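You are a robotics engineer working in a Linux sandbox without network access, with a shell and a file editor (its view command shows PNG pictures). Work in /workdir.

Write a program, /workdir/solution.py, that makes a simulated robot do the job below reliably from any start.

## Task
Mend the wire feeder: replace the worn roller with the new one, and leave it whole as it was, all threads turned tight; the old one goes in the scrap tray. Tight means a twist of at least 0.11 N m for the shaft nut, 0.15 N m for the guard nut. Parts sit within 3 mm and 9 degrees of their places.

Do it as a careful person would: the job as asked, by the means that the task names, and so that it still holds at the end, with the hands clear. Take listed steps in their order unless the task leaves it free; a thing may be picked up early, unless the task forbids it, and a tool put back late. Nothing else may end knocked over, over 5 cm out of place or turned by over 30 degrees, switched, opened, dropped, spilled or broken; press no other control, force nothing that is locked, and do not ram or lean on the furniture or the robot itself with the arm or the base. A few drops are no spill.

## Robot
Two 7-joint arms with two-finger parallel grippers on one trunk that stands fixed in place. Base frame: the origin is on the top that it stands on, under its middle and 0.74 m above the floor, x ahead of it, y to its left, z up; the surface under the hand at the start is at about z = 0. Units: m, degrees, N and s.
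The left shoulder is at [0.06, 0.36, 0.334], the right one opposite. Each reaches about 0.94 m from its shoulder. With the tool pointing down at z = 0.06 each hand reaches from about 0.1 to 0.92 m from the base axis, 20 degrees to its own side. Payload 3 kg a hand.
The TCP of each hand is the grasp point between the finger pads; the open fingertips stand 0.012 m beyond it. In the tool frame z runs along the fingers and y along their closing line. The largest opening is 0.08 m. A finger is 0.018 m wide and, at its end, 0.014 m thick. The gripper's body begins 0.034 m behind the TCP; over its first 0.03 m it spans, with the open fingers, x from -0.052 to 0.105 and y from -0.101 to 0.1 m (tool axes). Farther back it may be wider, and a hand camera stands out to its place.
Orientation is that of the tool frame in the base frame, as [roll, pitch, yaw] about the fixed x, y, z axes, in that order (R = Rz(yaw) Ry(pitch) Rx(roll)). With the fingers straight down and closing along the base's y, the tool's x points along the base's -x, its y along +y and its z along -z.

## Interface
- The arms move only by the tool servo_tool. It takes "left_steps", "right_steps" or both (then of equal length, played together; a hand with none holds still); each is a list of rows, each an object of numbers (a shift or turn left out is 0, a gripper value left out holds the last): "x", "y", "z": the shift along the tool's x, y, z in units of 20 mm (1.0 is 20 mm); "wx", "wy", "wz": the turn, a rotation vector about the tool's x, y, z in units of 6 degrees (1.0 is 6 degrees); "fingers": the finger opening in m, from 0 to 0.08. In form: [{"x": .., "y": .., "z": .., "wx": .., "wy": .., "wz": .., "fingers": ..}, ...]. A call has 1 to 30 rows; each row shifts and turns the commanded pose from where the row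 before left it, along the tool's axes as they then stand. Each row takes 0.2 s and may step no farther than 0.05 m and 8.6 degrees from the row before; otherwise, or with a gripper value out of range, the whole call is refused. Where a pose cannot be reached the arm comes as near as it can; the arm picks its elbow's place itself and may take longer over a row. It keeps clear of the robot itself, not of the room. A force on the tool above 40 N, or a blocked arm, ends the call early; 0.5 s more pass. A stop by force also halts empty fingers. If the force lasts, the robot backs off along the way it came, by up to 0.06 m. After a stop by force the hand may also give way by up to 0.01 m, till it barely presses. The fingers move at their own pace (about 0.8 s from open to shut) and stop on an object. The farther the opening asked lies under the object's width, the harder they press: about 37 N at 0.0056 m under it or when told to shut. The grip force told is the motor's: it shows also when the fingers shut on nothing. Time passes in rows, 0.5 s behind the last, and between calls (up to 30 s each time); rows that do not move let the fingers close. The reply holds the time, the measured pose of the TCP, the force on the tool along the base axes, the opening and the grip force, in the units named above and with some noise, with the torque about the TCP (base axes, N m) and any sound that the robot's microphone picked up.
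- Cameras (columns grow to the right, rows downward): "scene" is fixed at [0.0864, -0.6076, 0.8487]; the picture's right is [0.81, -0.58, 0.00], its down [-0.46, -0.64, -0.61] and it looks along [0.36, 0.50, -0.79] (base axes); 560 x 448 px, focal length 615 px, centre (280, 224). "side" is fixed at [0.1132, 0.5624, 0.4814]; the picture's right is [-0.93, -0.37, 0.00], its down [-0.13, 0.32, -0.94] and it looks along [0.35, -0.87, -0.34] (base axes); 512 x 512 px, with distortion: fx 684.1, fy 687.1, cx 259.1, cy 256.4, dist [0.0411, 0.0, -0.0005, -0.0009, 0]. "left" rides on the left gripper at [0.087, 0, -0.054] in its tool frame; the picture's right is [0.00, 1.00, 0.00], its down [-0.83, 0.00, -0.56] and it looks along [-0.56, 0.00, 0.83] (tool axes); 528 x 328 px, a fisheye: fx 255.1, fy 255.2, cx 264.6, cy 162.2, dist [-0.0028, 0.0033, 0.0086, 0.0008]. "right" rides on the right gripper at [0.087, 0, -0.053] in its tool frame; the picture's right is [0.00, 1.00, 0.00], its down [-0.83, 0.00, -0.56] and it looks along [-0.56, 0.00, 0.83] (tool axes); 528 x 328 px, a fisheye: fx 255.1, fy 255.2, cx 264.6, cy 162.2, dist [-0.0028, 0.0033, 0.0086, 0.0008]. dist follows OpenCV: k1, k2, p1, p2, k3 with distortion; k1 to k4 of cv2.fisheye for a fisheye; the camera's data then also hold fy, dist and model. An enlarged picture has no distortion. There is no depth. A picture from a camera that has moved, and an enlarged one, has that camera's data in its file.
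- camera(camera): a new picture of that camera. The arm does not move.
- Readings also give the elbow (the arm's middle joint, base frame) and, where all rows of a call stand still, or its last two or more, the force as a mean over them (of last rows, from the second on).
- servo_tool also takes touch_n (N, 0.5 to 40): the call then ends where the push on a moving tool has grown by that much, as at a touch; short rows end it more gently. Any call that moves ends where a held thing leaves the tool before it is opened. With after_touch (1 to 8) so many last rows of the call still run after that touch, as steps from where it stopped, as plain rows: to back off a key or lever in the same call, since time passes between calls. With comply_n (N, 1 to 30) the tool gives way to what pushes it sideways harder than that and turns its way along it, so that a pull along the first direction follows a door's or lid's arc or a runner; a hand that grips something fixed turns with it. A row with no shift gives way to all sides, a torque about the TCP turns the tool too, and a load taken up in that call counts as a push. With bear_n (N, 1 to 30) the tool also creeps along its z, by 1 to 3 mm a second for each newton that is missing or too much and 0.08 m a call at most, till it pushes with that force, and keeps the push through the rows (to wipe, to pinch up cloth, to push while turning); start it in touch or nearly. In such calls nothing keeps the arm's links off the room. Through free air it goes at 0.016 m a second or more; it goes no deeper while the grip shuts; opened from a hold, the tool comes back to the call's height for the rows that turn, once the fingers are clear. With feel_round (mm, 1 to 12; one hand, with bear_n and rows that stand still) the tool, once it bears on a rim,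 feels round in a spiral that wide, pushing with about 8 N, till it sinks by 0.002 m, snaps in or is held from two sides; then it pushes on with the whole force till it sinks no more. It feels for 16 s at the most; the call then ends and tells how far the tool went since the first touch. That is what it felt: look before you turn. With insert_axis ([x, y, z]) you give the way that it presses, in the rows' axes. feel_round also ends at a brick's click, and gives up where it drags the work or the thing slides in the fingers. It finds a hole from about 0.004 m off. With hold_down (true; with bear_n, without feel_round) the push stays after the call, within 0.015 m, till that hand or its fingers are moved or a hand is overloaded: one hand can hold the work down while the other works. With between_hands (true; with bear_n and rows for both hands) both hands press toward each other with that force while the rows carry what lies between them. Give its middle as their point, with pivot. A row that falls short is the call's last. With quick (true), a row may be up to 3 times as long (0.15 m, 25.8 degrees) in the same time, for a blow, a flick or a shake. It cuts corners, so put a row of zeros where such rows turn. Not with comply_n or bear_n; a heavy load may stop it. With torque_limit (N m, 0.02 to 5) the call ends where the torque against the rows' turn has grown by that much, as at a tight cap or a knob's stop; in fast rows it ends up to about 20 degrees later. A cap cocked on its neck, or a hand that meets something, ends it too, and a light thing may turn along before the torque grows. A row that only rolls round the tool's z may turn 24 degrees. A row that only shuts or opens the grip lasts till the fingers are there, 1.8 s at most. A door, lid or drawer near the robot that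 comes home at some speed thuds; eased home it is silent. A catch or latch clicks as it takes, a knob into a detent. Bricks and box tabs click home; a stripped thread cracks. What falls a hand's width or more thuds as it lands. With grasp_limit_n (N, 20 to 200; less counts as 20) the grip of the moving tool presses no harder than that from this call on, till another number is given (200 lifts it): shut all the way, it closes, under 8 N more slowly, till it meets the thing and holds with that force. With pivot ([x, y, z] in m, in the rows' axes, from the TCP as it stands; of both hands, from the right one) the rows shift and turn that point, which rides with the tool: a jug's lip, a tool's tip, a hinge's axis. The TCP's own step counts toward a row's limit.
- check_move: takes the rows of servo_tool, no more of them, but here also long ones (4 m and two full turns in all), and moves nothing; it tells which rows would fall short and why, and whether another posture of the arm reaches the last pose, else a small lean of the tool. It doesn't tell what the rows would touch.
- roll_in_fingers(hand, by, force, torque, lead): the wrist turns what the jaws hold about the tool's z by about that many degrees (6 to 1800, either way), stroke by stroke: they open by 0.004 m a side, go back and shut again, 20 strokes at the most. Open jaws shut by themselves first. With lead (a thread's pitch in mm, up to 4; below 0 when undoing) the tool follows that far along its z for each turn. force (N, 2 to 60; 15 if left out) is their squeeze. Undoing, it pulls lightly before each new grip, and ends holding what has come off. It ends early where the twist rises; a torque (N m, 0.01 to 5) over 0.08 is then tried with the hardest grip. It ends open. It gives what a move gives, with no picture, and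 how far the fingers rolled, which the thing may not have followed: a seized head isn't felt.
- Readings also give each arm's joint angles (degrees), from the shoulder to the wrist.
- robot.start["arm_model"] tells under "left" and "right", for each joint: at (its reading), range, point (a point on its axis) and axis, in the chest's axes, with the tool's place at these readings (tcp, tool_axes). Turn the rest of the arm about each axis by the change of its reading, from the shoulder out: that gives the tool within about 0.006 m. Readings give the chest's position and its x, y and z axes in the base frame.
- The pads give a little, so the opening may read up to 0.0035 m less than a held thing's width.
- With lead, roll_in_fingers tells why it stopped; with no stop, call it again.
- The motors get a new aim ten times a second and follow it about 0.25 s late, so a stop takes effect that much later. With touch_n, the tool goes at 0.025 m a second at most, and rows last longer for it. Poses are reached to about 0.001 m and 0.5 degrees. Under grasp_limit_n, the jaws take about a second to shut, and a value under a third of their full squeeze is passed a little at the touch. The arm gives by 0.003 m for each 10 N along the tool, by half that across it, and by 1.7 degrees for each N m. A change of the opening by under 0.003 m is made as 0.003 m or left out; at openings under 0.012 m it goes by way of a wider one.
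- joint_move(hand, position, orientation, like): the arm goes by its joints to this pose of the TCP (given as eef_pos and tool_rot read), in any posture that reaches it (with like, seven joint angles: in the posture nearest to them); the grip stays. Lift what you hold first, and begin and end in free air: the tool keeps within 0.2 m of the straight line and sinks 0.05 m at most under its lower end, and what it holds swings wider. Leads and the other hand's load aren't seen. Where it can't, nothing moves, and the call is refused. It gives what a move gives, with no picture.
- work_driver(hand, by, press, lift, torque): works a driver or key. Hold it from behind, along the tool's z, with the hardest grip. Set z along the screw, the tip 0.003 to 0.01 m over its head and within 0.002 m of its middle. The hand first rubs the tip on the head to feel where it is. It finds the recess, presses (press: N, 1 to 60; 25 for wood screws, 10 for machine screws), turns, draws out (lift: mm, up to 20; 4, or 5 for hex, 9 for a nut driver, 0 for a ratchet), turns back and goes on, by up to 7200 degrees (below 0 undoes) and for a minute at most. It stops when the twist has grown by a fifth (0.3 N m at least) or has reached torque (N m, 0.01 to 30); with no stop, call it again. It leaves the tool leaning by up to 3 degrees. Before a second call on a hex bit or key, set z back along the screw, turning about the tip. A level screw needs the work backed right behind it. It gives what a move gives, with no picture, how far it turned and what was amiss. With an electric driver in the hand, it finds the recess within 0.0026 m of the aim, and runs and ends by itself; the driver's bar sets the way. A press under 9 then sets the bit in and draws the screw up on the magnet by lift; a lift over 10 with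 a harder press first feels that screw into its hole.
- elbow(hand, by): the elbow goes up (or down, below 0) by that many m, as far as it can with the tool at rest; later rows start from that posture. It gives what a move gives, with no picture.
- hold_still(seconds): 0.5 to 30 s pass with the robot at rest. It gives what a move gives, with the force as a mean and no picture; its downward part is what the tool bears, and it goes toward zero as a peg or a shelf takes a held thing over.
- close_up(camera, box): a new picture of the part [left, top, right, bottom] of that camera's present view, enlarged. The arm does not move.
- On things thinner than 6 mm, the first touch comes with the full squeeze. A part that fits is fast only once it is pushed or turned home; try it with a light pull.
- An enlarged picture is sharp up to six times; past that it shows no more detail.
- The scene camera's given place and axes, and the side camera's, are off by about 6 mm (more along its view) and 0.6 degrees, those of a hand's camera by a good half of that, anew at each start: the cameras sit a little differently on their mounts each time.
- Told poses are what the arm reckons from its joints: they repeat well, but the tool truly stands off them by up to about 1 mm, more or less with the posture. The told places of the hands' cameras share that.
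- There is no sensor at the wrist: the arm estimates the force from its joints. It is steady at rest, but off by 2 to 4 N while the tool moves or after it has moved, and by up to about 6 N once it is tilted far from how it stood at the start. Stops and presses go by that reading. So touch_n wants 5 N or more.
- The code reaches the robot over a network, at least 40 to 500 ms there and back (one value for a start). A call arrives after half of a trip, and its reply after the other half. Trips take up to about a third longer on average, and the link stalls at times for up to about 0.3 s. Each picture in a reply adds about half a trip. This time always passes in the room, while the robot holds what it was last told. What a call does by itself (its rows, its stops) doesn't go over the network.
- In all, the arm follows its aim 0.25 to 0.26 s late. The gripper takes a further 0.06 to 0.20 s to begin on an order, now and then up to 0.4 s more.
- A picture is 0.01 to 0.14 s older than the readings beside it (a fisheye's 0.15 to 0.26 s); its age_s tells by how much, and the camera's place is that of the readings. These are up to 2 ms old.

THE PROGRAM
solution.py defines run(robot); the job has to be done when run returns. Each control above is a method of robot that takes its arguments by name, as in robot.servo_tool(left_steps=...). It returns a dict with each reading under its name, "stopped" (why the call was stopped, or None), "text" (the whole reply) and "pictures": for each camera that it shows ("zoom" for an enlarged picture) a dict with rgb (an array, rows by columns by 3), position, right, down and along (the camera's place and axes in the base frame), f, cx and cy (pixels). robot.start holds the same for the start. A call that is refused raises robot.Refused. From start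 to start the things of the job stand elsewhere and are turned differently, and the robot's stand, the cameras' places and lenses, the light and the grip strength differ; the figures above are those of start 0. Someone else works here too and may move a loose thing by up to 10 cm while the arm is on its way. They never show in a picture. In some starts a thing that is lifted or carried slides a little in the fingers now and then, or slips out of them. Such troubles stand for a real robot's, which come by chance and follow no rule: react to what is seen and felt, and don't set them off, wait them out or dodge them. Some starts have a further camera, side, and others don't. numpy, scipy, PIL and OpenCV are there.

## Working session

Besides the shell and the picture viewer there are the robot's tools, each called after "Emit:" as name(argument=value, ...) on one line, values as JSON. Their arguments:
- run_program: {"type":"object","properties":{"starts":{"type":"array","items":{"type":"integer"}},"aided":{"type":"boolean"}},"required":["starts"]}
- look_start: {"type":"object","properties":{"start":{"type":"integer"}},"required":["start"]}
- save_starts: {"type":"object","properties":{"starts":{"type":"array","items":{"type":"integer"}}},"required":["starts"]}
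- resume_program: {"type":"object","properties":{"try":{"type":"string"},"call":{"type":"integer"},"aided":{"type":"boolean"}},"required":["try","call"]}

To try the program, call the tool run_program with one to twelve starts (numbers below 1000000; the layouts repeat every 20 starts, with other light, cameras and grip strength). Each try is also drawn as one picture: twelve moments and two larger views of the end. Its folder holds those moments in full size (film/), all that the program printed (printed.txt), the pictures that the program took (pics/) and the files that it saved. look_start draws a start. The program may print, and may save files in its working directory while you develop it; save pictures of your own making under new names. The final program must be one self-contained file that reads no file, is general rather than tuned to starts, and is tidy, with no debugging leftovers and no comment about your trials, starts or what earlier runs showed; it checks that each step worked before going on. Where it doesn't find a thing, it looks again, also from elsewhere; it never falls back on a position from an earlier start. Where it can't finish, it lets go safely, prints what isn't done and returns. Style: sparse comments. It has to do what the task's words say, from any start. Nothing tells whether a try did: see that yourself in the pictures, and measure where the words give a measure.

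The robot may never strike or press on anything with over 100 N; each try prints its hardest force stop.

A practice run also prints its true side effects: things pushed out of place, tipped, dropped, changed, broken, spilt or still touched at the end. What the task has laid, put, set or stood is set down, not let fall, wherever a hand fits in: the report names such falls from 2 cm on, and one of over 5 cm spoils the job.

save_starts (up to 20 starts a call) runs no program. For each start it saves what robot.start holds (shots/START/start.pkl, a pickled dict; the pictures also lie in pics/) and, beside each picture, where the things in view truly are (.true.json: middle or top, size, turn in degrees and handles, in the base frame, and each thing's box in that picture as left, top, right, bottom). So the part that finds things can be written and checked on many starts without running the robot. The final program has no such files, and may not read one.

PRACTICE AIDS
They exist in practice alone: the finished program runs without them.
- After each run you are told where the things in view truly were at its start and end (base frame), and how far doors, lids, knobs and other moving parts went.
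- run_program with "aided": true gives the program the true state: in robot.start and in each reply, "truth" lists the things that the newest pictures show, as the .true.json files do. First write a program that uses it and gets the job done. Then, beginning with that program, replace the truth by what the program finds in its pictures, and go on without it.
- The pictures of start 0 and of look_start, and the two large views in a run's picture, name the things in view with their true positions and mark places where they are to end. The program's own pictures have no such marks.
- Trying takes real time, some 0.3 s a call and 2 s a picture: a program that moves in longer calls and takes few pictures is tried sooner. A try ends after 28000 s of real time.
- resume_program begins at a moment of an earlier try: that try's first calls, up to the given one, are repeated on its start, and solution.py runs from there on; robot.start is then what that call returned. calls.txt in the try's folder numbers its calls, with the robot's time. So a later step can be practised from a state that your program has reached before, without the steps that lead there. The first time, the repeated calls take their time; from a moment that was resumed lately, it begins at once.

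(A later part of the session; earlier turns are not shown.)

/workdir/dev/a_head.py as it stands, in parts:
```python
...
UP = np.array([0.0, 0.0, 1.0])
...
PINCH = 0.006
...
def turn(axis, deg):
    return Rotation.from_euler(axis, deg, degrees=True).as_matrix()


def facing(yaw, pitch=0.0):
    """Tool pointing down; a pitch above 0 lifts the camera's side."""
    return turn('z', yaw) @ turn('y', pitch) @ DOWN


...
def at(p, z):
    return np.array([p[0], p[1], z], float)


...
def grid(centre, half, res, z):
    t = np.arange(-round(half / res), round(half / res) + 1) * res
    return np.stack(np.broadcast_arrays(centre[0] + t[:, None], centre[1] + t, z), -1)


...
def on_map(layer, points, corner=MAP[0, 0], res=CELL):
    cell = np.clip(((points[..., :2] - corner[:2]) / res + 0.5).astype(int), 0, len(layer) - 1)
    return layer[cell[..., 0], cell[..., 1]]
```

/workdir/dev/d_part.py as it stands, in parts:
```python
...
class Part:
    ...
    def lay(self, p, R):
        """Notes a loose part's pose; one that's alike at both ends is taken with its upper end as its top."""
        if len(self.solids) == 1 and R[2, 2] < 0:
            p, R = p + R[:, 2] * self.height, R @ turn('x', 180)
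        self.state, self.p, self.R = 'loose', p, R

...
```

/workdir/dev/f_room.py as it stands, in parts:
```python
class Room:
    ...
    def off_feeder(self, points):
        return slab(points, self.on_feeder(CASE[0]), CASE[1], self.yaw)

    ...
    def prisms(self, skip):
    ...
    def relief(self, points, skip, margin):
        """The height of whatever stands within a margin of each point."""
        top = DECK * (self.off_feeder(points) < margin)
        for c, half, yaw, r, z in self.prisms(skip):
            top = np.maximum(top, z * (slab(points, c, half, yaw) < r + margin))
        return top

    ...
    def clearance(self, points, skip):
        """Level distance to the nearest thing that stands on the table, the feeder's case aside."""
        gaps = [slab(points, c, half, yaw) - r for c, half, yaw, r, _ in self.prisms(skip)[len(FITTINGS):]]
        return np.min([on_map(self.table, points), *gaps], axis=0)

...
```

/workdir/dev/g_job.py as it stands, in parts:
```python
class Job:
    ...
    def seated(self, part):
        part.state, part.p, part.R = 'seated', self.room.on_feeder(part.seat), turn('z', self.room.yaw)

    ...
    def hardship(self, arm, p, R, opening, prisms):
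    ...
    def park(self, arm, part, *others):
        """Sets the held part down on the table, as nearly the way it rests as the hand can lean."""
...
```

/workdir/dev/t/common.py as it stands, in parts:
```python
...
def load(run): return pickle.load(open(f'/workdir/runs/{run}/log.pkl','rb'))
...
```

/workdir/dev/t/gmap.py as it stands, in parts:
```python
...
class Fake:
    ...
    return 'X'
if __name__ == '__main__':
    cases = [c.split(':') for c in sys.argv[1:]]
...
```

Emit:
run_program(starts=[414,415,416,417,418,419,420,421], aided=true)

```text
start 414: the program ran to its end; ended at 901 s after 536 calls; force stops 1, the hardest at 40 N; side effects: none; picture: runs/056_start414/film.png
truly, at the start (base frame, m): new roller middle [0.27, -0.193, 0.008], turned 76.0 degrees; shaft collar middle [0.368, -0.13, 0.069], turned -90.0 degrees; pressure yoke middle [0.395, -0.13, 0.06], turned -90.0 degrees; roller guard middle [0.368, -0.13, 0.106], turned -90.0 degrees; shaft nut middle [0.368, -0.13, 0.082], turned -90.0 degrees; guard nut middle [0.368, -0.178, 0.109], turned -90.0 degrees; worn roller middle [0.368, -0.13, 0.057], turned -90.0 degrees; scrap top [0.33, -0.322, 0.004], turned -35.0 degrees; spool nut middle [0.38, 0.0, 0.098], turned -90.0 degrees; feeder leaflet middle [0.598, -0.128, 0.133], turned -96.0 degrees; wire spool middle [0.38, 0.0, 0.068], turned -90.0 degrees; scrap tray middle [0.33, -0.322, 0.015], turned -35.0 degrees
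truly, at the end (base frame, m): new roller middle [0.368, -0.13, 0.057], turned 0.0 degrees; shaft collar middle [0.368, -0.129, 0.069], turned -108.0 degrees; pressure yoke middle [0.395, -0.129, 0.06], turned -90.0 degrees; roller guard middle [0.367, -0.13, 0.106], turned -90.0 degrees; shaft nut middle [0.368, -0.13, 0.082], turned 28.0 degrees; guard nut middle [0.368, -0.178, 0.108], turned 107.0 degrees; worn roller middle [0.329, -0.32, 0.012], turned -171.0 degrees; scrap top [0.33, -0.322, 0.004], turned -35.0 degrees; petal holder middle [0.475, 0.355, 0.019], turned -90.0 degrees; stem sleeve middle [0.265, 0.37, 0.028], turned 90.0 degrees; stem sleeve middle [0.265, 0.315, 0.028], turned 90.0 degrees; stem parts board middle [0.375, 0.315, 0.011], turned -90.0 degrees; centre disc middle [0.475, 0.27, 0.014], turned 90.0 degrees; stem sleeve middle [0.265, 0.26, 0.028], turned 90.0 degrees; flower stand middle [0.36, 0.495, 0.095], turned -90.0 degrees; flower leaflet middle [0.639, 0.495, 0.133], turned -90.0 degrees
inj slip yoke z55; found yoke [-113   -5   -1] t13; The feeder is mended.

start 415: the program ran to its end; ended at 1024 s after 550 calls; force stops 0; side effects: none; picture: runs/056_start415/film.png
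truly, at the start (base frame, m): new roller middle [0.202, -0.248, 0.008], turned 86.0 degrees; shaft collar middle [0.368, -0.13, 0.069], turned -90.0 degrees; pressure yoke middle [0.395, -0.13, 0.06], turned -90.0 degrees; roller guard middle [0.368, -0.13, 0.106], turned -90.0 degrees; shaft nut middle [0.368, -0.13, 0.082], turned -90.0 degrees; guard nut middle [0.368, -0.178, 0.109], turned -90.0 degrees; worn roller middle [0.368, -0.13, 0.057], turned -90.0 degrees; scrap top [0.317, -0.278, 0.004], turned -123.0 degrees; feeder leaflet middle [0.605, -0.031, 0.133], turned -87.0 degrees; spool nut middle [0.38, 0.0, 0.098], turned -90.0 degrees; wire spool middle [0.38, 0.0, 0.068], turned -90.0 degrees; scrap tray middle [0.317, -0.278, 0.015], turned -123.0 degrees; centre disc middle [0.475, 0.27, 0.014], turned 90.0 degrees
truly, at the end (base frame, m): new roller middle [0.368, -0.13, 0.057], turned 90.0 degrees; shaft collar middle [0.369, -0.13, 0.069], turned -90.0 degrees; pressure yoke middle [0.395, -0.13, 0.06], turned -90.0 degrees; roller guard middle [0.367, -0.13, 0.106], turned -90.0 degrees; shaft nut middle [0.368, -0.13, 0.082], turned 25.0 degrees; guard nut middle [0.368, -0.178, 0.108], turned -131.0 degrees; worn roller middle [0.316, -0.277, 0.012], turned -169.0 degrees; scrap top [0.317, -0.278, 0.004], turned -123.0 degrees; spoon leaf middle [0.395, 0.332, 0.034], turned -90.0 degrees; petal holder middle [0.475, 0.355, 0.019], turned -90.0 degrees; stem parts board middle [0.375, 0.315, 0.011], turned -90.0 degrees; centre disc middle [0.475, 0.27, 0.014], turned 90.0 degrees; flower stand middle [0.36, 0.495, 0.095], turned -90.0 degrees; flower leaflet middle [0.639, 0.495, 0.133], turned -90.0 degrees
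inj slip yoke z55; found yoke [-106    2   -1] t7; inj slip yoke z53; found yoke [27  0 45] t0; The feeder is mended.

start 416: the program ran to its end; ended at 1161 s after 641 calls; force stops 0; side effects: none; picture: runs/056_start416/film.png
truly, at the start (base frame, m): new roller middle [0.464, -0.16, 0.008], turned -20.0 degrees; shaft collar middle [0.368, -0.13, 0.069], turned -90.0 degrees; pressure yoke middle [0.395, -0.13, 0.06], turned -90.0 degrees; roller guard middle [0.368, -0.13, 0.106], turned -90.0 degrees; shaft nut middle [0.368, -0.13, 0.082], turned -90.0 degrees; guard nut middle [0.368, -0.178, 0.109], turned -90.0 degrees; worn roller middle [0.368, -0.13, 0.057], turned -90.0 degrees; scrap top [0.42, -0.306, 0.004], turned -92.0 degrees; spool nut middle [0.38, 0.0, 0.098], turned -90.0 degrees; feeder leaflet middle [0.614, -0.048, 0.133], turned -94.0 degrees; wire spool middle [0.38, 0.0, 0.068], turned -90.0 degrees; centre disc middle [0.475, 0.27, 0.014], turned 90.0 degrees; scrap tray middle [0.42, -0.306, 0.015], turned -92.0 degrees
truly, at the end (base frame, m): new roller middle [0.368, -0.13, 0.057], turned 179.0 degrees; shaft collar middle [0.369, -0.13, 0.069], turned -105.0 degrees; pressure yoke middle [0.395, -0.13, 0.06], turned -90.0 degrees; roller guard middle [0.368, -0.129, 0.106], turned -90.0 degrees; shaft nut middle [0.368, -0.13, 0.082], turned 35.0 degrees; guard nut middle [0.368, -0.178, 0.108], turned -123.0 degrees; worn roller middle [0.421, -0.306, 0.012], turned 142.0 degrees; scrap top [0.42, -0.306, 0.004], turned -92.0 degrees; spoon leaf middle [0.395, 0.332, 0.034], turned -90.0 degrees; petal holder middle [0.475, 0.355, 0.019], turned -90.0 degrees; stem sleeve middle [0.265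, 0.37, 0.028], turned 90.0 degrees; stem sleeve middle [0.265, 0.315, 0.028], turned 90.0 degrees; stem parts board middle [0.375, 0.315, 0.011], turned -90.0 degrees; centre disc middle [0.475, 0.27, 0.014], turned 90.0 degrees; stem sleeve middle [0.265, 0.26, 0.028], turned 90.0 degrees; flower stand middle [0.36, 0.495, 0.095], turned -90.0 degrees
inj slip yoke z92; found yoke [27  0 45] t0; inj slip yoke z98; found yoke [30  0 57] t9; found new roller [-102  301    0] t0; found yoke [-64 -13   2] t59; The feeder is mended.

start 417: the program ran to its end; ended at 1474 s after 751 calls; force stops 1, the hardest at 40 N; side effects: none; picture: runs/056_start417/film.png
truly, at the start (base frame, m): new roller middle [0.254, -0.222, 0.008], turned -135.0 degrees; shaft collar middle [0.368, -0.13, 0.069], turned -90.0 degrees; pressure yoke middle [0.395, -0.13, 0.06], turned -90.0 degrees; roller guard middle [0.368, -0.13, 0.106], turned -90.0 degrees; shaft nut middle [0.368, -0.13, 0.082], turned -90.0 degrees; guard nut middle [0.368, -0.178, 0.109], turned -90.0 degrees; worn roller middle [0.368, -0.13, 0.057], turned -90.0 degrees; scrap top [0.43, -0.307, 0.004], turned -87.0 degrees; feeder leaflet middle [0.617, -0.05, 0.133], turned -92.0 degrees; spool nut middle [0.38, 0.0, 0.098], turned -90.0 degrees; wire spool middle [0.38, 0.0, 0.068], turned -90.0 degrees
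truly, at the end (base frame, m): new roller middle [0.368, -0.13, 0.057], turned -86.0 degrees; shaft collar middle [0.368, -0.129, 0.069], turned -37.0 degrees; pressure yoke middle [0.395, -0.13, 0.06], turned -90.0 degrees; roller guard middle [0.367, -0.13, 0.106], turned -90.0 degrees; shaft nut middle [0.368, -0.13, 0.082], turned 28.0 degrees; guard nut middle [0.368, -0.178, 0.108], turned -135.0 degrees; worn roller middle [0.43, -0.306, 0.012], turned 137.0 degrees; scrap top [0.43, -0.307, 0.004], turned -87.0 degrees; spoon leaf middle [0.395, 0.332, 0.034], turned -90.0 degrees; spoon leaf middle [0.325, 0.332, 0.034], turned -90.0 degrees; petal holder middle [0.475, 0.355, 0.019], turned -90.0 degrees; stem sleeve middle [0.265, 0.37, 0.028], turned 90.0 degrees; stem sleeve middle [0.265, 0.315, 0.028], turned 90.0 degrees; stem parts board middle [0.375, 0.315, 0.011], turned -90.0 degrees; centre disc middle [0.475, 0.27, 0.014], turned 90.0 degrees; stem sleeve middle [0.265, 0.26, 0.028], turned 90.0 degrees
inj slip yoke z64; found yoke [27  0 45] t0; inj slip yoke z67; found yoke [-223    0   30] t172; found yoke [-210   -1   33] t177; found yoke [-208  -24   32] t177; found yoke [-217    0   32] t168; found yoke [-177  -24   32] t175; found yoke [-215  -23    2] t61; slip guard z46; found guard [-133   86    0] t0; The feeder is mended.

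start 418: the program ran to its end; ended at 1132 s after 602 calls; force stops 0; side effects: none; picture: runs/056_start418/film.png
truly, at the start (base frame, m): new roller middle [0.266, -0.383, 0.008], turned -179.0 degrees; shaft collar middle [0.368, -0.13, 0.069], turned -90.0 degrees; pressure yoke middle [0.395, -0.13, 0.06], turned -90.0 degrees; roller guard middle [0.368, -0.13, 0.106], turned -90.0 degrees; shaft nut middle [0.368, -0.13, 0.082], turned -90.0 degrees; guard nut middle [0.368, -0.178, 0.109], turned -90.0 degrees; worn roller middle [0.368, -0.13, 0.057], turned -90.0 degrees; scrap top [0.248, -0.228, 0.004], turned -90.0 degrees; feeder leaflet middle [0.591, -0.202, 0.133], turned -89.0 degrees; spool nut middle [0.38, 0.0, 0.098], turned -90.0 degrees; wire spool middle [0.38, 0.0, 0.068], turned -90.0 degrees
truly, at the end (base frame, m): new roller middle [0.368, -0.13, 0.057], turned -179.0 degrees; shaft collar middle [0.368, -0.13, 0.069], turned -43.0 degrees; pressure yoke middle [0.272, -0.133, 0.01], turned -31.0 degrees; roller guard middle [0.225, -0.01, 0.011], turned -90.0 degrees; shaft nut middle [0.368, -0.13, 0.082], turned 27.0 degrees; guard nut middle [0.208, -0.088, 0.01], turned 100.0 degrees; worn roller middle [0.248, -0.229, 0.012], turned -137.0 degrees; scrap top [0.248, -0.229, 0.004], turned -90.0 degrees; spoon leaf middle [0.395, 0.332, 0.034], turned -90.0 degrees; petal holder middle [0.475, 0.355, 0.019], turned -90.0 degrees; stem parts board middle [0.375, 0.315, 0.011], turned -90.0 degrees; centre disc middle [0.475, 0.27, 0.014], turned 90.0 degrees; flower leaflet middle [0.639, 0.495, 0.133], turned -90.0 degrees
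inj slip yoke z55; found yoke [-94   4   1] t59; found yoke [-87  10   1] t60; found yoke [-89  13   1] t57; found yoke [-87  12   2] t58; found yoke [-91  13   0] t58; found yoke [-89  12   2] t58; found yoke [-91  14   2] t58; found yoke [-89  10   2] t58; found yoke [-89   8   1] t60; Stopped: the yoke could not be picked up. Not done: fit the yoke, fit the guard, fit the guard nut.

start 419: the program ran to its end; ended at 1149 s after 666 calls; force stops 1, the hardest at 40 N; side effects: none; picture: runs/056_start419/film.png
truly, at the start (base frame, m): new roller middle [0.275, -0.358, 0.008], turned 116.0 degrees; shaft collar middle [0.368, -0.13, 0.069], turned -90.0 degrees; pressure yoke middle [0.395, -0.13, 0.06], turned -90.0 degrees; roller guard middle [0.368, -0.13, 0.106], turned -90.0 degrees; shaft nut middle [0.368, -0.13, 0.082], turned -90.0 degrees; guard nut middle [0.368, -0.178, 0.109], turned -90.0 degrees; worn roller middle [0.368, -0.13, 0.057], turned -90.0 degrees; scrap top [0.378, -0.349, 0.004], turned 79.0 degrees; feeder leaflet middle [0.557, -0.098, 0.133], turned -92.0 degrees; spool nut middle [0.38, 0.0, 0.098], turned -90.0 degrees; wire spool middle [0.38, 0.0, 0.068], turned -90.0 degrees; scrap tray middle [0.378, -0.349, 0.015], turned 79.0 degrees
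truly, at the end (base frame, m): new roller middle [0.368, -0.13, 0.057], turned -89.0 degrees; shaft collar middle [0.369, -0.13, 0.069], turned -89.0 degrees; pressure yoke middle [0.395, -0.13, 0.06], turned -90.0 degrees; roller guard middle [0.368, -0.13, 0.106], turned -91.0 degrees; shaft nut middle [0.368, -0.13, 0.082], turned 34.0 degrees; guard nut middle [0.368, -0.178, 0.108], turned -129.0 degrees; worn roller middle [0.379, -0.35, 0.012], turned 140.0 degrees; scrap top [0.378, -0.349, 0.004], turned 79.0 degrees; spoon leaf middle [0.395, 0.332, 0.034], turned -90.0 degrees; petal holder middle [0.475, 0.355, 0.019], turned -90.0 degrees; stem parts board middle [0.375, 0.315, 0.011], turned -90.0 degrees; centre disc middle [0.475, 0.27, 0.014], turned 90.0 degrees; flower leaflet middle [0.639, 0.495, 0.133], turned -90.0 degrees
inj slip yoke z54; found yoke [-95 -20   1] t59; inj slip yoke z25; found yoke [-166  -55    0] t59; found yoke [-164  -57    1] t61; The feeder is mended.

start 420: the program ran to its end; ended at 1274 s after 749 calls; force stops 1, the hardest at 40 N; side effects: none; picture: runs/056_start420/film.png
truly, at the start (base frame, m): new roller middle [0.288, -0.252, 0.008], turned 86.0 degrees; shaft collar middle [0.368, -0.13, 0.069], turned -90.0 degrees; pressure yoke middle [0.395, -0.13, 0.06], turned -90.0 degrees; roller guard middle [0.368, -0.13, 0.106], turned -90.0 degrees; shaft nut middle [0.368, -0.13, 0.082], turned -90.0 degrees; guard nut middle [0.368, -0.178, 0.109], turned -90.0 degrees; worn roller middle [0.368, -0.13, 0.057], turned -90.0 degrees; scrap top [0.377, -0.346, 0.004], turned -15.0 degrees; spool nut middle [0.38, 0.0, 0.098], turned -90.0 degrees; wire spool middle [0.38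, 0.0, 0.068], turned -90.0 degrees; scrap tray middle [0.377, -0.346, 0.015], turned -15.0 degrees; feeder leaflet middle [0.623, -0.209, 0.133], turned -88.0 degrees; centre disc middle [0.475, 0.27, 0.014], turned 90.0 degrees
truly, at the end (base frame, m): new roller middle [0.368, -0.13, 0.057], turned -179.0 degrees; shaft collar middle [0.369, -0.13, 0.069], turned -89.0 degrees; pressure yoke middle [0.241, -0.201, 0.015], turned -179.0 degrees; roller guard middle [0.227, -0.026, 0.011], turned -91.0 degrees; shaft nut middle [0.368, -0.13, 0.082], turned 175.0 degrees; guard nut middle [0.225, -0.13, 0.01], turned -104.0 degrees; worn roller middle [0.377, -0.346, 0.012], turned -61.0 degrees; scrap top [0.377, -0.346, 0.004], turned -15.0 degrees; spoon leaf middle [0.395, 0.332, 0.034], turned -90.0 degrees; spoon leaf middle [0.325, 0.332, 0.034], turned -90.0 degrees; petal holder middle [0.475, 0.355, 0.019], turned -90.0 degrees; stem sleeve middle [0.265, 0.37, 0.028], turned 90.0 degrees; stem sleeve middle [0.265, 0.315, 0.028], turned 90.0 degrees; stem parts board middle [0.375, 0.315, 0.011], turned -90.0 degrees; centre disc middle [0.475, 0.27, 0.014], turned 90.0 degrees; stem sleeve middle [0.265, 0.26, 0.028], turned 90.0 degrees
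inj slip yoke z56; found yoke [-122   12   -2] t11; inj slip yoke z97; found yoke [-208   64   14] t91; found yoke [-126  -54   15] t91; found yoke [-126  -52   14] t90; found yoke [-127  -51   14] t90; found yoke [-125  -63   14] t89; found yoke [-126  -55   14] t91; found yoke [-127  -58   14] t91; found yoke [-124  -60   14] t90; found yoke [-126  -55   15] t90; Stopped: the yoke does not go on. Not done: fit the yoke, fit the guard, fit the guard nut.

start 421: the program ran to its end; ended at 1480 s after 790 calls; force stops 0; side effects: none; picture: runs/056_start421/film.png
truly, at the start (base frame, m): new roller middle [0.208, -0.195, 0.008], turned -112.0 degrees; shaft collar middle [0.318, -0.23, 0.069], turned -90.0 degrees; pressure yoke middle [0.345, -0.23, 0.06], turned -90.0 degrees; roller guard middle [0.318, -0.23, 0.106], turned -90.0 degrees; shaft nut middle [0.318, -0.23, 0.082], turned -90.0 degrees; guard nut middle [0.318, -0.278, 0.109], turned -90.0 degrees; worn roller middle [0.318, -0.23, 0.057], turned -90.0 degrees; scrap top [0.273, -0.419, 0.004], turned -93.0 degrees; feeder leaflet middle [0.58, -0.18, 0.133], turned -94.0 degrees; spool nut middle [0.33, -0.1, 0.098], turned -90.0 degrees; wire spool middle [0.33, -0.1, 0.068], turned -90.0 degrees; scrap tray middle [0.273, -0.419, 0.015], turned -93.0 degrees; centre disc middle [0.425, 0.17, 0.014], turned 90.0 degrees
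truly, at the end (base frame, m): new roller middle [0.318, -0.23, 0.057], turned 179.0 degrees; shaft collar middle [0.319, -0.23, 0.069], turned -100.0 degrees; pressure yoke middle [0.178, -0.027, 0.01], turned -179.0 degrees; roller guard middle [0.25, 0.054, 0.011], turned 0.0 degrees; shaft nut middle [0.318, -0.23, 0.082], turned -84.0 degrees; guard nut middle [0.178, -0.098, 0.01], turned -90.0 degrees; worn roller middle [0.274, -0.417, 0.012], turned -147.0 degrees; scrap top [0.273, -0.416, 0.004], turned -93.0 degrees; flower leaflet middle [0.589, 0.395, 0.133], turned -90.0 degrees; spoon leaf middle [0.345, 0.232, 0.034], turned -90.0 degrees; flower stand middle [0.31, 0.395, 0.095], turned -90.0 degrees; petal holder middle [0.425, 0.255, 0.019], turned -90.0 degrees; scrap tray middle [0.273, -0.416, 0.015], turned -93.0 degrees; spoon leaf middle [0.275, 0.232, 0.034], turned -90.0 degrees; stem sleeve middle [0.215, 0.27, 0.028], turned 90.0 degrees; stem parts board middle [0.325, 0.215, 0.011], turned -90.0 degrees
found worn roller [ -44 -186    4] t0; inj slip yoke z50; found yoke [-100  110    0] t6; inj slip yoke z33; found yoke [-108  113    0] t58; found yoke [-138  187    1] t59; found yoke [-139  189    1] t59; found yoke [-139  188    1] t59; found yoke [-140  188    1] t60; found yoke [-139  188    1] t60; found yoke [-139  189    1] t59; found yoke [-138  188    1] t59; found yoke [-140  188    1] t58; Stopped: the yoke does not go on. Not done: fit the yoke, fit the guard, fit the guard nut.
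```

```bash
cd /workdir; f() { sed -n "/$2/,\$p" runs/$1/log.txt | grep -v "roll -\?[0-9]\|> locate\|locate ->" | sed 's/  */ /g; s/\[ /[/g; s/ \]/]/g; s/F \[[^]]*\] //' | cut -c1-${4:-170} | head -$3; }; f 056_start418 "fit yoke" 34; echo; f 056_start421 "fit yoke" 60
```

```text
 677.6 > fit yoke #415
 677.6 > pick L yoke #415
 677.6 choose L [104] yoke -> ([297.9 -106.2 34.9] y0/p-12 0.0800)
 683.5 still_there L yoke -> True | tcp [297.9 -106.7 94.1] w 0.0794 q3 -12 | est [299.2 -106.2 0.] -180 t0 loose true [300 -106 15] y90.0 t0
 687.5 creep 0.0349 -> False | tcp [298.7 -106.6 34.9] w 0.0794 q3 -13
 689.0 close_on L yoke -> True | tcp [298.7 -106.5 34.9] w 0.0693 q3 -13 | est [299.2 -106.2 0.] -180 t0 held true [300 -106 15] y90.0 t0
 689.0 pick -> True | tcp [298.7 -106.5 34.9] w 0.0693 q3 -13 | est [299.2 -106.2 0.] -180 t0 held true [300 -106 15] y90.0 t0
 689.0 > slide_on L yoke #422
 689.0 choose L [1] yoke -> ([396.3 -129.6 79.9] y-180/p-12 0.0780)
 691.4 carry [262.4 -130.1 0.] y0/p-12 -> True | tcp [263.2 -129.7 66.7] w 0.0693 q3 -12
 696.2 INJECT yoke [262.9 -129.7 90.2]
 699.0 SLIP yoke [262.6 -130.2 55.3]
 699.0 > search yoke #427
 706.5 swing_to [282.6 -95.6 220.] y-120/p0 -> True | tcp [282.7 -95.5 220.] w 0.0801 q3 11
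 719.4 fit_pose 3 views 0.64 [267.2 -137. 9.7] t59 true [266 -138 10] y-32.0 t58
 719.4 > fit yoke #444
 719.4 > pick L yoke #444
 719.4 choose L [104] yoke -> None
 719.4 > drag L yoke #444
 719.4 choose L [136] yoke -> ([267.3 -143.4 42.9] y0/p0 0.0000 [10.6 10.6 0.])
 745.7 creep 0.0509 -> False | tcp [267.4 -144.4 49.2] w 0.0 q3 -1
 749.8 creep 0.0369 -> True | tcp [267.7 -144.6 42.5] w 0.0 q3 -1
 753.3 > search yoke #451
 769.6 fit_pose 3 views 0.61 [274.9 -130.4 9.5] t60 true [274 -131 10] y-31.0 t58
 769.6 drag -> True | tcp [309.4 -146.3 169.] w 0.0801 q3 21 | est [281.9 -119. 1.6] 60 t60 loose true [274 -131 10] y-31.0 t58
 769.6 pick -> False | tcp [309.4 -146.3 169.] w 0.0801 q3 21 | est [281.9 -119. 1.6] 60 t60 loose true [274 -131 10] y-31.0 t58
 769.6 > pick L yoke #463
 769.6 choose L [104] yoke -> None
 769.6 > drag L yoke #463
 769.6 choose L [75] yoke -> ([274.8 -136.8 43.1] y0/p0 0.0000 [-10.6 -10.6 0.])
 794.8 creep 0.0511 -> False | tcp [274.9 -136.7 49.6] w 0.0 q3 -3
 798.8 creep 0.0371 -> True | tcp [275. -136.7 42.5] w 0.0 q3 -3
 802.4 > search yoke #470
 818.7 fit_pose 3 views 0.59 [273.1 -127.5 10.4] t57 true [271 -128 10] y-31.0 t58

 748.7 > fit yoke #435
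 748.7 > pick L yoke #435
 748.7 choose L [104] yoke -> ([247.9 -164. 34.9] y-0/p-12 0.0800)
 755.3 still_there L yoke -> True | tcp [247.9 -164.1 95.] w 0.0799 q3 -6 | est [249.2 -164. 0.] 180 t0 loose true [250 -164 15] y90.0 t0
 759.7 creep 0.0349 -> False | tcp [247.8 -164.2 35.3] w 0.0799 q3 -7
 761.4 close_on L yoke -> True | tcp [247.7 -164.1 35.3] w 0.0693 q3 -7 | est [249.2 -164. 0.] 180 t0 held true [250 -164 15] y90.0 t0
 761.4 pick -> True | tcp [247.7 -164.1 35.3] w 0.0693 q3 -7 | est [249.2 -164. 0.] 180 t0 held true [250 -164 15] y90.0 t0
 761.4 > slide_on L yoke #442
 761.4 choose L [1] yoke -> ([346.6 -230.2 80.3] y-180/p-12 0.0780)
 764.3 carry [211.8 -120. 0.] y-0/p-12 -> True | tcp [212. -120.6 68.] w 0.0693 q3 -8
 765.6 INJECT yoke [211.7 -120.3 86.4]
 769.0 SLIP yoke [213.3 -120.3 50.9]
 769.0 > search yoke #447
 789.4 fit_pose 3 views 0.62 [216.5 -119.4 15.2] t6 true [215 -121 15] y90.0 t0
 789.4 > fit yoke #460
 789.4 > pick L yoke #460
 789.4 choose L [104] yoke -> ([213.2 -119.5 34.3] y0/p-18 0.0800)
 810.0 still_there L yoke -> True | tcp [213. -119.7 94.2] w 0.0799 q3 -15 | est [218.2 -119.4 -0.2] -180 t6 loose true [215 -121 15] y90.0 t0
 814.4 creep 0.0343 -> False | tcp [213.6 -119.6 34.9] w 0.0799 q3 -22
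 816.0 close_on L yoke -> True | tcp [213.6 -119.5 35.] w 0.0693 q3 -22 | est [218.2 -119.4 -0.2] -180 t6 held true [215 -119 15] y90.0 t0
 816.0 pick -> True | tcp [213.6 -119.5 35.] w 0.0693 q3 -22 | est [218.2 -119.4 -0.2] -180 t6 held true [215 -119 15] y90.0 t0
 816.0 > slide_on L yoke #467
 816.0 choose L [1] yoke -> ([346. -230.3 80.5] y180/p-12 0.0780)
 818.4 INJECT yoke [212.9 -120.2 68.8]
 821.5 SLIP yoke [217.5 -120. 33.5]
 821.5 > search yoke #471
 842.1 fit_pose 3 views 0.65 [222.5 -117.3 8.6] t58 true [223 -117 10] y90.0 t58
 842.1 > fit yoke #484
 842.1 > pick L yoke #484
 842.1 choose L [100] yoke -> ([232.6 -117.7 21.5] y-1/p-14 0.0800)
 860.4 still_there L yoke -> True | tcp [232.6 -119.5 81.7] w 0.0779 q3 -18 | est [209.3 -116.9 0.4] 179 t58 loose true [223 -117 10] y90.0 t58
 864.8 creep 0.0215 -> False | tcp [232.9 -118.5 21.6] w 0.0779 q3 -18
 866.4 close_on L yoke -> True | tcp [232.9 -118.5 21.5] w 0.0697 q3 -18 | est [209.3 -116.9 0.4] 179 t58 held true [223 -118 10] y90.0 t58
 866.4 pick -> True | tcp [232.9 -118.5 21.5] w 0.0697 q3 -18 | est [209.3 -116.9 0.4] 179 t58 held true [223 -118 10] y90.0 t58
 866.4 > slide_on L yoke #491
 866.4 choose L [1] yoke -> None
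 866.4 slide_on -> False | tcp [232.9 -118.5 21.5] w 0.0697 q3 -18 | est [209.3 -116.9 0.4] 179 t58 held true [223 -118 10] y90.0 t58
 866.4 > park L yoke #491
 866.4 > prop_up L yoke #491
 866.4 prop_up -> False | tcp [232.9 -118.5 21.5] w 0.0697 q3 -18 | est [209.3 -116.9 0.4] 179 t58 held true [223 -118 10] y90.0 t58
 866.4 choose L [32] yoke -> ([178.2 -18.5 24.3] y90/p-14 0.0800)
 877.9 carry [178.2 -18.5 24.3] y90/p-14 -> True | tcp [178.8 -18.7 56.4] w 0.0697 q3 26
 880.5 creep 0.0363 -> False | tcp [178.4 -18.9 36.2] w 0.0697 q3 24
 885.8 creep 0.0163 -> True | tcp [178.2 -18.3 22.5] w 0.0697 q3 22
 889.3 > search yoke #501
 899.3 swing_to [198. -7.1 220.] y-120/p0 -> True | tcp [197.9 -7. 219.9] w 0.0799 q3 1
 914.7 fit_pose 3 views 0.70 [179.5 -29.3 9.8] t59 true [179 -28 10] y-179.0 t58
 914.7 set_down L yoke ([178.2 -18.5 24.3] y90/p-14 0.0800) -> True | tcp [178.3 -41.5 170.2] w 0.0799 q3 6 | est [179.5 -42.7 1.9] -90 t59 loose true [179 -28 10] y-179.
 914.7 > pick L yoke #517
 914.7 choose L [104] yoke -> ([179.5 -15.3 22.2] y90/p23 0.0800)
 938.5 swing_to [179.5 -15.3 220.] y90/p23 -> True | tcp [179.4 -15.1 220.2] w 0.0799 q3 -44
 944.9 still_there L yoke -> True | tcp [180. -15.6 82.1] w 0.0799 q3 -107 | est [179.5 -42.7 1.9] -90 t59 loose true [179 -28 10] y-179.0 t58
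 949.2 creep 0.0222 -> False | tcp [180.5 -16.2 21.6] w 0.0799 q3 -117
 950.9 close_on L yoke -> True | tcp [180.9 -15.9 21.9] w 0.0695 q3 -117 | est [179.5 -42.7 1.9] -90 t59 held true [181 -28 10] y-180.0 t58
 950.9 pick -> True | tcp [180.9 -15.9 21.9] w 0.0695 q3 -117 | est [179.5 -42.7 1.9] -90 t59 held true [181 -28 10] y-180.0 t58
 950.9 > slide_on L yoke #529
 950.9 no reach: ow 3, 4, 5, 6 (row 3: joint 1 at its end (1 is at the shoulder); short by 0.034 m
 950.9 choose L [1] yoke -> None
 950.9 slide_on -> False | tcp [180.9 -15.9 21.9] w 0.0695 q3 -117 | est [179.5 -42.7 1.9] -90 t59 held true [181 -28 10] y-180.0 t58
 950.9 > park L yoke #530
```

```bash
cd /workdir; f() { sed -n "/$2/,\$p" runs/$1/log.txt | grep "choose\|fit_pose\|STOP\|swing_to.*False\|carry.*False\|set_down\|no reach" | sed 's/  */ /g; s/\[ /[/g; s/ \]/]/g; s/F \[[^]]*\] //' | cut -c1-${4:-130} | head -$3; }; f 056_start420 "fit yoke" 40; echo; f 056_start417 "fit yoke" 50
```

```text
 593.9 choose L [100] yoke -> ([243. -122.3 32.4] y-116/p-1 0.0800)
 603.6 choose L [1] yoke -> ([396.2 -129.8 80.] y180/p-12 0.0780)
 625.5 fit_pose 3 views 0.37 [400.6 -111.2 83.4] t8 true [149 -78 15] y143.0 t91
 677.7 fit_pose 3 views 0.63 [150.8 -77.8 14.4] t91 true [149 -78 15] y143.0 t91
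 677.7 choose L [100] yoke -> ([142.2 -89.2 20.1] y-127/p7 0.0800)
 698.0 choose L [1] yoke -> None
 698.0 choose L [32] yoke -> ([242.1 -207.8 33.4] y-90/p-28 0.0800)
 731.3 fit_pose 3 views 0.62 [242.6 -199.4 14.7] t91 true [242 -200 15] y-179.0 t91
 731.3 set_down L yoke ([242.1 -207.8 33.4] y-90/p-28 0.0800) -> True | tcp [276.6 -205.6 169.3] w 0.0797 q3 21 | est [242.3 -183.
 743.8 choose L [100] yoke -> ([242.7 -214.9 20.1] y-89/p19 0.0800)
 751.0 swing_to [242.7 -214.9 220.] y-89/p19 -> False | tcp [243. -215. 197.2] w 0.0797 q3 52
 760.4 choose L [1] yoke -> None
 760.4 choose L [32] yoke -> ([242.1 -202.7 35.9] y-90/p-28 0.0800)
 807.8 fit_pose 3 views 0.60 [242. -198.3 14.4] t90 true [242 -199 15] y180.0 t91
 807.8 set_down L yoke ([242.1 -202.7 35.9] y-90/p-28 0.0800) -> True | tcp [276.6 -205.9 170.4] w 0.0798 q3 4 | est [242.1 -182.8
 818.7 choose L [104] yoke -> ([241.7 -213.7 20.] y-90/p18 0.0800)
 826.1 swing_to [241.7 -213.7 220.] y-90/p18 -> False | tcp [242.3 -214.2 199.2] w 0.0798 q3 47
 835.6 choose L [1] yoke -> None
 835.6 choose L [32] yoke -> ([242.2 -203.5 34.9] y-90/p-28 0.0800)
 876.6 fit_pose 3 views 0.63 [242.1 -196.9 14.7] t90 true [241 -198 15] y-176.0 t91
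 876.6 set_down L yoke ([242.2 -203.5 34.9] y-90/p-28 0.0800) -> True | tcp [276.2 -206.6 169.5] w 0.0797 q3 4 | est [241.2 -181.5
 888.7 choose L [104] yoke -> ([243.2 -212.8 20.2] y-86/p24 0.0800)
 896.6 swing_to [243.2 -212.8 220.] y-86/p24 -> False | tcp [243.3 -212.7 198.7] w 0.0797 q3 52
 906.0 choose L [1] yoke -> None
 906.0 choose L [32] yoke -> ([242. -201. 36.7] y-90/p-28 0.0800)
 953.8 fit_pose 3 views 0.59 [242.7 -208.5 14.6] t89 true [242 -209 15] y-179.0 t91
 953.8 set_down L yoke ([242. -201. 36.7] y-90/p-28 0.0800) -> True | tcp [275.8 -204.9 170.4] w 0.0797 q3 4 | est [242.4 -193. 14
 964.6 choose L [104] yoke -> ([242.9 -223.8 20.4] y-89/p17 0.0800)
 972.1 swing_to [242.9 -223.8 220.] y-89/p17 -> False | tcp [243.2 -224.8 192.1] w 0.0797 q3 51
 981.3 choose L [1] yoke -> None
 981.3 choose L [32] yoke -> ([242. -203.3 34.9] y-90/p-28 0.0800)
1028.7 fit_pose 3 views 0.62 [242.8 -201. 14.7] t91 true [242 -202 15] y-179.0 t91
1028.7 set_down L yoke ([242. -203.3 34.9] y-90/p-28 0.0800) -> True | tcp [276.8 -207.2 169.9] w 0.0797 q3 4 | est [242.3 -185.5 
1039.8 choose L [104] yoke -> ([243. -216.4 20.2] y-89/p19 0.0800)
1047.3 swing_to [243. -216.4 220.] y-89/p19 -> False | tcp [243. -216.4 196.7] w 0.0797 q3 48
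1056.7 choose L [1] yoke -> None
1056.7 choose L [32] yoke -> ([242.1 -203.8 36.1] y-90/p-28 0.0800)
1103.6 fit_pose 3 views 0.60 [241.8 -203.6 14.6] t91 true [242 -204 15] y-176.0 t91
1103.6 set_down L yoke ([242.1 -203.8 36.1] y-90/p-28 0.0800) -> True | tcp [276.9 -205.5 169.8] w 0.0797 q3 4 | est [240.4 -188.2
1114.2 choose L [104] yoke -> ([243.1 -219. 20.1] y-85/p19 0.0800)

 813.7 choose L [100] yoke -> ([147.9 -127.9 16.] y-140/p1 0.0800)
 826.0 choose L [1] yoke -> None
 826.0 choose L [32] yoke -> ([157.5 -130.2 19.7] y-180/p-28 0.0800)
 864.0 fit_pose 3 views 0.52 [158.1 -130.5 17.7] t177 true [158 -131 15] y-91.0 t180
 864.0 set_down L yoke ([157.5 -130.2 19.7] y-180/p-28 0.0800) -> True | tcp [121.9 -130.4 169.6] w 0.08 q3 11 | est [157.6 -131.3
 875.3 choose L [100] yoke -> ([157.1 -130.1 18.] y-180/p14 0.0800)
 891.0 choose L [1] yoke -> None
 891.0 choose L [32] yoke -> ([159.5 -153.9 21.5] y-180/p-28 0.0800)
 927.3 fit_pose 3 views 0.51 [158.9 -153.7 17.1] t177 true [158 -154 15] y-90.0 t180
 927.3 set_down L yoke ([159.5 -153.9 21.5] y-180/p-28 0.0800) -> True | tcp [136.3 -135.4 170.3] w 0.08 q3 11 | est [159.6 -154.2
 941.0 choose L [96] yoke -> ([156.7 -153.5 17.4] y-179/p16 0.0800)
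 956.5 choose L [1] yoke -> None
 956.5 choose L [32] yoke -> ([149.5 -130.2 23.6] y-180/p-28 0.0800)
 995.4 fit_pose 3 views 0.50 [147.8 -128.9 17.5] t168 true [148 -129 15] y-89.0 t180
 995.4 set_down L yoke ([149.5 -130.2 23.6] y-180/p-28 0.0800) -> True | tcp [122.5 -130.8 169.3] w 0.08 q3 15 | est [150.9 -129.5
1007.6 choose L [104] yoke -> ([143.9 -128.6 17.8] y-178/p13 0.0800)
1023.4 choose L [1] yoke -> None
1023.4 choose L [32] yoke -> ([185. -154.1 24.3] y0/p-28 0.0800)
1072.5 fit_pose 3 views 0.55 [192.4 -154.5 16.7] t175 true [193 -155 15] y88.0 t180
1072.5 set_down L yoke ([185. -154.1 24.3] y0/p-28 0.0800) -> True | tcp [135.6 -134.6 169.5] w 0.08 q3 -6 | est [191.1 -154.6 32.
1085.0 choose L [104] yoke -> ([197.2 -154.5 16.] y-2/p37 0.0800)
1097.6 choose L [1] yoke -> None
1097.6 choose L [32] yoke -> ([187.4 -153.9 23.4] y0/p-28 0.0800)
1142.2 fit_pose 3 views 0.63 [165.9 -153.8 9.7] t61 true [167 -154 10] y90.0 t58
1142.2 set_down L yoke ([187.4 -153.9 23.4] y0/p-28 0.0800) -> True | tcp [135.4 -134.3 170.7] w 0.08 q3 -5 | est [152.3 -153.7 2.
1155.3 choose L [100] yoke -> ([181.8 -154. 20.6] y0/p43 0.0800)
1168.0 choose L [1] yoke -> ([397.6 -129.8 79.6] y180/p-18 0.0780)
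1205.9 choose L [52] guard -> ([225.6 -26.2 21.] y-90/p0 0.0273)
1222.2 #604 servo_tool STOP stopped in row 7 (left hand): the held thing left the tool; the commanded pose is now the measured one
1242.7 fit_pose 3 views 0.52 [234.8 -43. 12.6] t2 true [235 -44 11] y-89.0 t0
1242.7 choose L [52] guard -> ([234.9 -44.8 20.7] y-89/p18 0.0273)
1268.8 choose L [32] guard -> ([226. -27.7 20.9] y-90/p18 0.0253)
1283.0 set_down L guard ([226. -27.7 20.9] y-90/p18 0.0253) -> True | tcp [225.7 -27.2 170.3] w 0.0253 q3 18 | est [226.5 -26. 0.]
1283.0 choose L [52] guard -> ([226.5 -26. 21.] y-90/p0 0.0273)
1316.6 choose L [1560] guard nut -> ([225.3 -129.7 19.8] y-93/p0 0.0375)
```

```bash
cd /workdir; grep -h "STOP" runs/056_start41[479]/log.txt runs/056_start420/log.txt | grep -v "two sides\|held thing" | cut -c1-200; for r in 414 419; do grep -B6 -A3 "STOP.*force" runs/056_start$r/log.txt | sed 's/  */ /g; s/\[ /[/g; s/ \]/]/g' | cut -c1-170; done
```

```text
 587.9       #330 servo_tool STOP stopped in row 12 (left hand): the force on the tool passed its limit at 40 N (the readings are from after the stop); the commanded pose is now the me
 771.3       #377 servo_tool STOP stopped in row 11 (left hand): the force on the tool passed its limit at 40 N (the readings are from after the stop); the commanded pose is now the me
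1108.3       #629 servo_tool STOP stopped in row 11 (left hand): the force on the tool passed its limit at 40 N (the readings are from after the stop); the commanded pose is now the me
 559.9       #324 servo_tool STOP stopped in row 10 (left hand): the force on the tool passed its limit at 40 N (the readings are from after the stop); the commanded pose is now the me
 560.3 roll 240 dz -0.4 [368.4 -130.6 93.5] F [2.5 -1. 2.4] Tz 0.14 w 0.0226 [14 37 44 118 -40 40 -138] true [368 -130 84] y-104.0 t0
 566.2 close_on L shaft nut -> True | tcp [367.4 -130.2 93.4] F [1.1 -1. -0.3] w 0.0227 q3 2 | est [367.6 -129.5 73.] 0 t0 held true [368 -130 84] y-104.0 t0
 569.3 roll 240 dz -0.5 [368.4 -130.3 92.9] F [1.8 -3.2 0.7] Tz 0.04 w 0.0227 [14 37 44 118 -40 41 -139] true [368 -130 83] y16.0 t0
 575.4 close_on L shaft nut -> True | tcp [367.3 -130.1 92.4] F [0.8 -2.2 -0.4] w 0.0227 q3 2 | est [367.6 -129.5 73.] 0 t0 held true [368 -130 83] y16.0 t0
 578.2 roll 239 dz -0.4 [368.3 -130.4 92.] F [2.9 -3.9 -1.7] Tz 0.09 w 0.0226 [14 37 44 119 -41 40 -138] true [368 -130 83] y137.0 t0
 584.8 close_on L shaft nut -> True | tcp [367.4 -130.1 91.5] F [-0.4 0.6 -0.8] w 0.0227 q3 2 | est [367.6 -129.5 73.] 0 t0 held true [368 -130 83] y137.0 t0
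 587.9 #330 servo_tool STOP stopped in row 12 (left hand): the force on the tool passed its limit at 40 N (the readings are from after the stop); the commanded pose is no
 587.9 roll 240 dz -0.5 [367.4 -129.8 91.] F [0.1 0.7 -0.7] Tz 0.41 w 0.023 [18 35 40 119 -36 38 -107] true [368 -130 82] y28.0 t0
 593.4 close_on L shaft nut -> True | tcp [368.3 -129.9 91.8] F [-0.6 3.1 -1.4] w 0.0231 q3 2 | est [367.6 -129.5 73.] 0 t0 held true [368 -130 82] y28.0 t0
 613.8 twist_of L 0.0887 -> 0.3445 | tcp [367.9 -130.8 91.6] F [-0.2 0.8 -1.] w 0.0231 q3 25
1080.5 roll 239 dz -0.7 [367.9 -177.5 120.1] F [-3.8 6.3 3.2] Tz -0.04 w 0.0238 [23 36 39 110 -32 45 -144] true [368 -178 110] y134.0 t0
1086.8 close_on L guard nut -> True | tcp [369.3 -178. 119.7] F [0.3 2.3 -0.9] w 0.0238 q3 -4 | est [368.9 -178.5 99.] 0 t0 held true [368 -178 110] y134.0 t0
1089.7 roll 239 dz -0.5 [367.8 -177.5 119.2] F [-3.4 4.1 -1.1] Tz 0.06 w 0.0238 [23 37 40 110 -33 45 -144] true [368 -178 109] y-106.0 t0
1096.1 close_on L guard nut -> True | tcp [368.7 -178.1 118.7] F [-1.5 -0.2 -0.6] w 0.0238 q3 -2 | est [368.9 -178.5 99.] 0 t0 held true [368 -178 109] y-106.0 t0
1099.1 roll 240 dz -0.6 [368.1 -177.8 118.1] F [-2.4 2. -0.2] Tz 0.08 w 0.0238 [23 37 40 110 -33 45 -144] true [368 -178 109] y14.0 t0
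1105.3 close_on L guard nut -> True | tcp [369.1 -178. 118.3] F [-0.9 1.6 -1.5] w 0.0238 q3 -4 | est [368.9 -178.5 99.] 0 t0 held true [368 -178 109] y14.0 t0
1108.3 #629 servo_tool STOP stopped in row 11 (left hand): the force on the tool passed its limit at 40 N (the readings are from after the stop); the commanded pose is no
1108.3 roll 239 dz -0.8 [369.4 -178.5 117.5] F [1.8 -3. 0.] Tz 0.04 w 0.0242 [26 36 36 110 -30 44 -125] true [368 -178 108] y-127.0 t0
1114.2 close_on L guard nut -> True | tcp [368.4 -178.2 118.5] F [-2.2 3. -0.8] w 0.024 q3 -2 | est [368.9 -178.5 99.] 0 t0 held true [368 -178 108] y-127.0 t0
1134.8 twist_of L 0.0712 -> 0.3096 | tcp [367.9 -179.3 118.8] F [0.6 -1.3 0.3] w 0.024 q3 19
```

```bash
cd /workdir; cat dev/t/spots.py | head -50; cat dev/t/rooms.py
```

```text
import sys, pickle; sys.path.insert(0, '/workdir/dev/t')
from gmap import *
import cv2, time
R = pickle.load(open('/workdir/dev/t/rooms.pkl', 'rb'))
tiles = []
for s in sorted(R):
    j = Job(Fake()); r = j.room
    for k in 'shaft yaw tray tray_yaw table unknown skyline'.split(): setattr(r, k, R[s][k])
    for p in j.parts[:-1]: j.seated(p)
    j.new.lay(at(R[s]['new'], 0), np.eye(3)); j.yoke.state = "held"
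    arm = j.left; paths = []
    for part in (j.guard_nut, j.guard, j.shaft_nut, j.collar) + ((j.worn,) if s in (1, 2) else ()):
        arm.p = arm.aim_p = part.p + UP * 0.03; arm.R = arm.aim_R = facing(part.hand_yaw)
        part.state = 'held'; part.twist = arm.R.T; part.offset = np.array([0, 0, part.waist + PINCH]); arm.load = part
        def sd(a, pt, plan):
            paths.append([arm.p, *r.gates(arm.p, plan[0]), plan[0]]); pt.lay(at(plan[0], 0), plan[1] @ pt.twist); return True
        j.set_down = sd
        j.park(arm, part, *([j.right] if part is j.worn else []))
    G = grid((0.3, -0.1), 0.33, 0.002, 0)[25:-25]
    h = np.maximum(r.relief(G, None, 0), on_map(r.unknown, G))
    im = cv2.applyColorMap(np.uint8(np.clip(np.sqrt(h / 0.2), 0, 1) * 255), cv2.COLORMAP_VIRIDIS)
    for path in paths: cv2.polylines(im, [np.int32([((q[:2] - G[0, 0, :2]) / 0.002)[::-1] for q in path])], False, (255, 255, 255))
    im = np.ascontiguousarray(im[::-1, ::-1]); cv2.putText(im, str(s), (4, 16), 0, 0.5, (0, 0, 255)); tiles.append(im)
cv2.imwrite('/workdir/m1.png', np.vstack([np.hstack(tiles[i:i + 5]) for i in range(0, 20, 5)]))
import sys, re, pickle, glob; sys.path.insert(0, '/workdir/dev/t')
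from common import *
exec(src(*'a_head b_view c_find d_part e_arm f_room g_job'.split()))
out = {}
for d in sorted(glob.glob('/workdir/runs/04[02]_start*')):
    run = d.split('/')[-1]; s = int(run.split('start')[1]) % 20
    if s in out: continue
    L = load(run); end = open(d + '/log.txt').read().split(' end ')[-1]
    v = [float(x) for x in re.findall(r'-?[\d.]+(?:e-?\d+)?', end)]
    views = []
    for l in L[:3]:
        l = dict(l, fix=L[7]['fix'], white=L[7]['white']); views.append(view_of(l, View))
    room = Room([]); room.shaft, room.yaw = np.array(v[:3]) / 1e3, v[3]
    _, room.tray, room.tray_yaw = find_tray(views, WORK, 0.35)
    room.chart(table_map(views))
    out[s] = dict(room.__dict__, new=L[7]['truth']['new roller']['c'])
pickle.dump(out, open('/workdir/dev/t/rooms.pkl', 'wb')); print(sorted(out))
```

```bash
cd /workdir; cat > dev/t/lean.py <<'E'
import sys, pickle; sys.path.insert(0, '/workdir/dev/t')
from gmap import *
import cv2, time
RO = pickle.load(open('/workdir/dev/t/rooms.pkl', 'rb'))
def setup(s):
    j = Job(Fake()); r = j.room
    for k in 'shaft yaw tray tray_yaw table unknown skyline'.split(): setattr(r, k, RO[s][k])
    for p in j.parts[:-1]: j.seated(p)
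    j.new.lay(at(RO[s]['new'], 0), np.eye(3))
    arm = j.left
    def sd(a, pt, plan, shove=None):
        pt.lay(at(plan[0], 0), plan[1] @ pt.twist); return True
    j.set_down = sd
    for part in (j.guard_nut, j.guard):
        arm.p = arm.aim_p = part.p + UP * 0.03; arm.R = arm.aim_R = facing(part.hand_yaw)
        part.state = 'held'; part.twist = arm.R.T; part.offset = np.array([0, 0, part.waist + PINCH]); arm.load = part
        j.park(arm, part)
    del j.set_down
    j.new.state = j.worn.state = 'lost'; j.yoke.state = 'held'
    return j
def tile(s):
    j = setup(s); r = j.room; arm = j.left; prisms = r.prisms(j.yoke)
    G = grid((0.3, -0.1), 0.33, 0.002, 0)[25:-25]
    h = np.maximum(r.relief(G, None, 0), on_map(r.unknown, G))
    im = cv2.applyColorMap(np.uint8(np.clip(np.sqrt(h / 0.2), 0, 1) * 255), cv2.COLORMAP_VIRIDIS)
    for x in np.arange(0.12, 0.5, 0.03):
        for y in np.arange(-0.4, 0.2, 0.03):
            p = np.array([x, y, 0.022])
            if on_map(r.table, p) < 0.04 or r.off_feeder(p) < 0.03 or r.clearance(p, j.yoke) < 0.035: continue
            for yaw in range(0, 360, 30):
                a = j.hardship(arm, p, facing(yaw, 40), 0.08, prisms)
                if a > 2.5: continue
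                b = j.hardship(arm, p + UP * 0.008, facing(yaw, -26), 0.08, prisms)
                u = (p[:2] - G[0, 0, :2]) / 0.002; d = turn('z', yaw)[:2, 0] * 7
                cv2.line(im, tuple(np.int32(u[::-1])), tuple(np.int32((u + d)[::-1])), (255, 255, 255) if b < 2.5 else (0, 0, 255))
    im = np.ascontiguousarray(im[::-1, ::-1]); cv2.putText(im, str(s), (4, 16), 0, 0.5, (0, 0, 255)); return im
if __name__ == '__main__':
    with Pool(4) as pool: tiles = pool.map(tile, sorted(RO))
    cv2.imwrite('/workdir/m1.png', np.vstack([np.hstack(tiles[i:i + 5]) for i in range(0, 20, 5)]))
E
nproc; time python3 dev/t/lean.py
```

```text
2
real	0m42.169s
user	1m19.063s
sys	0m0.933s
```

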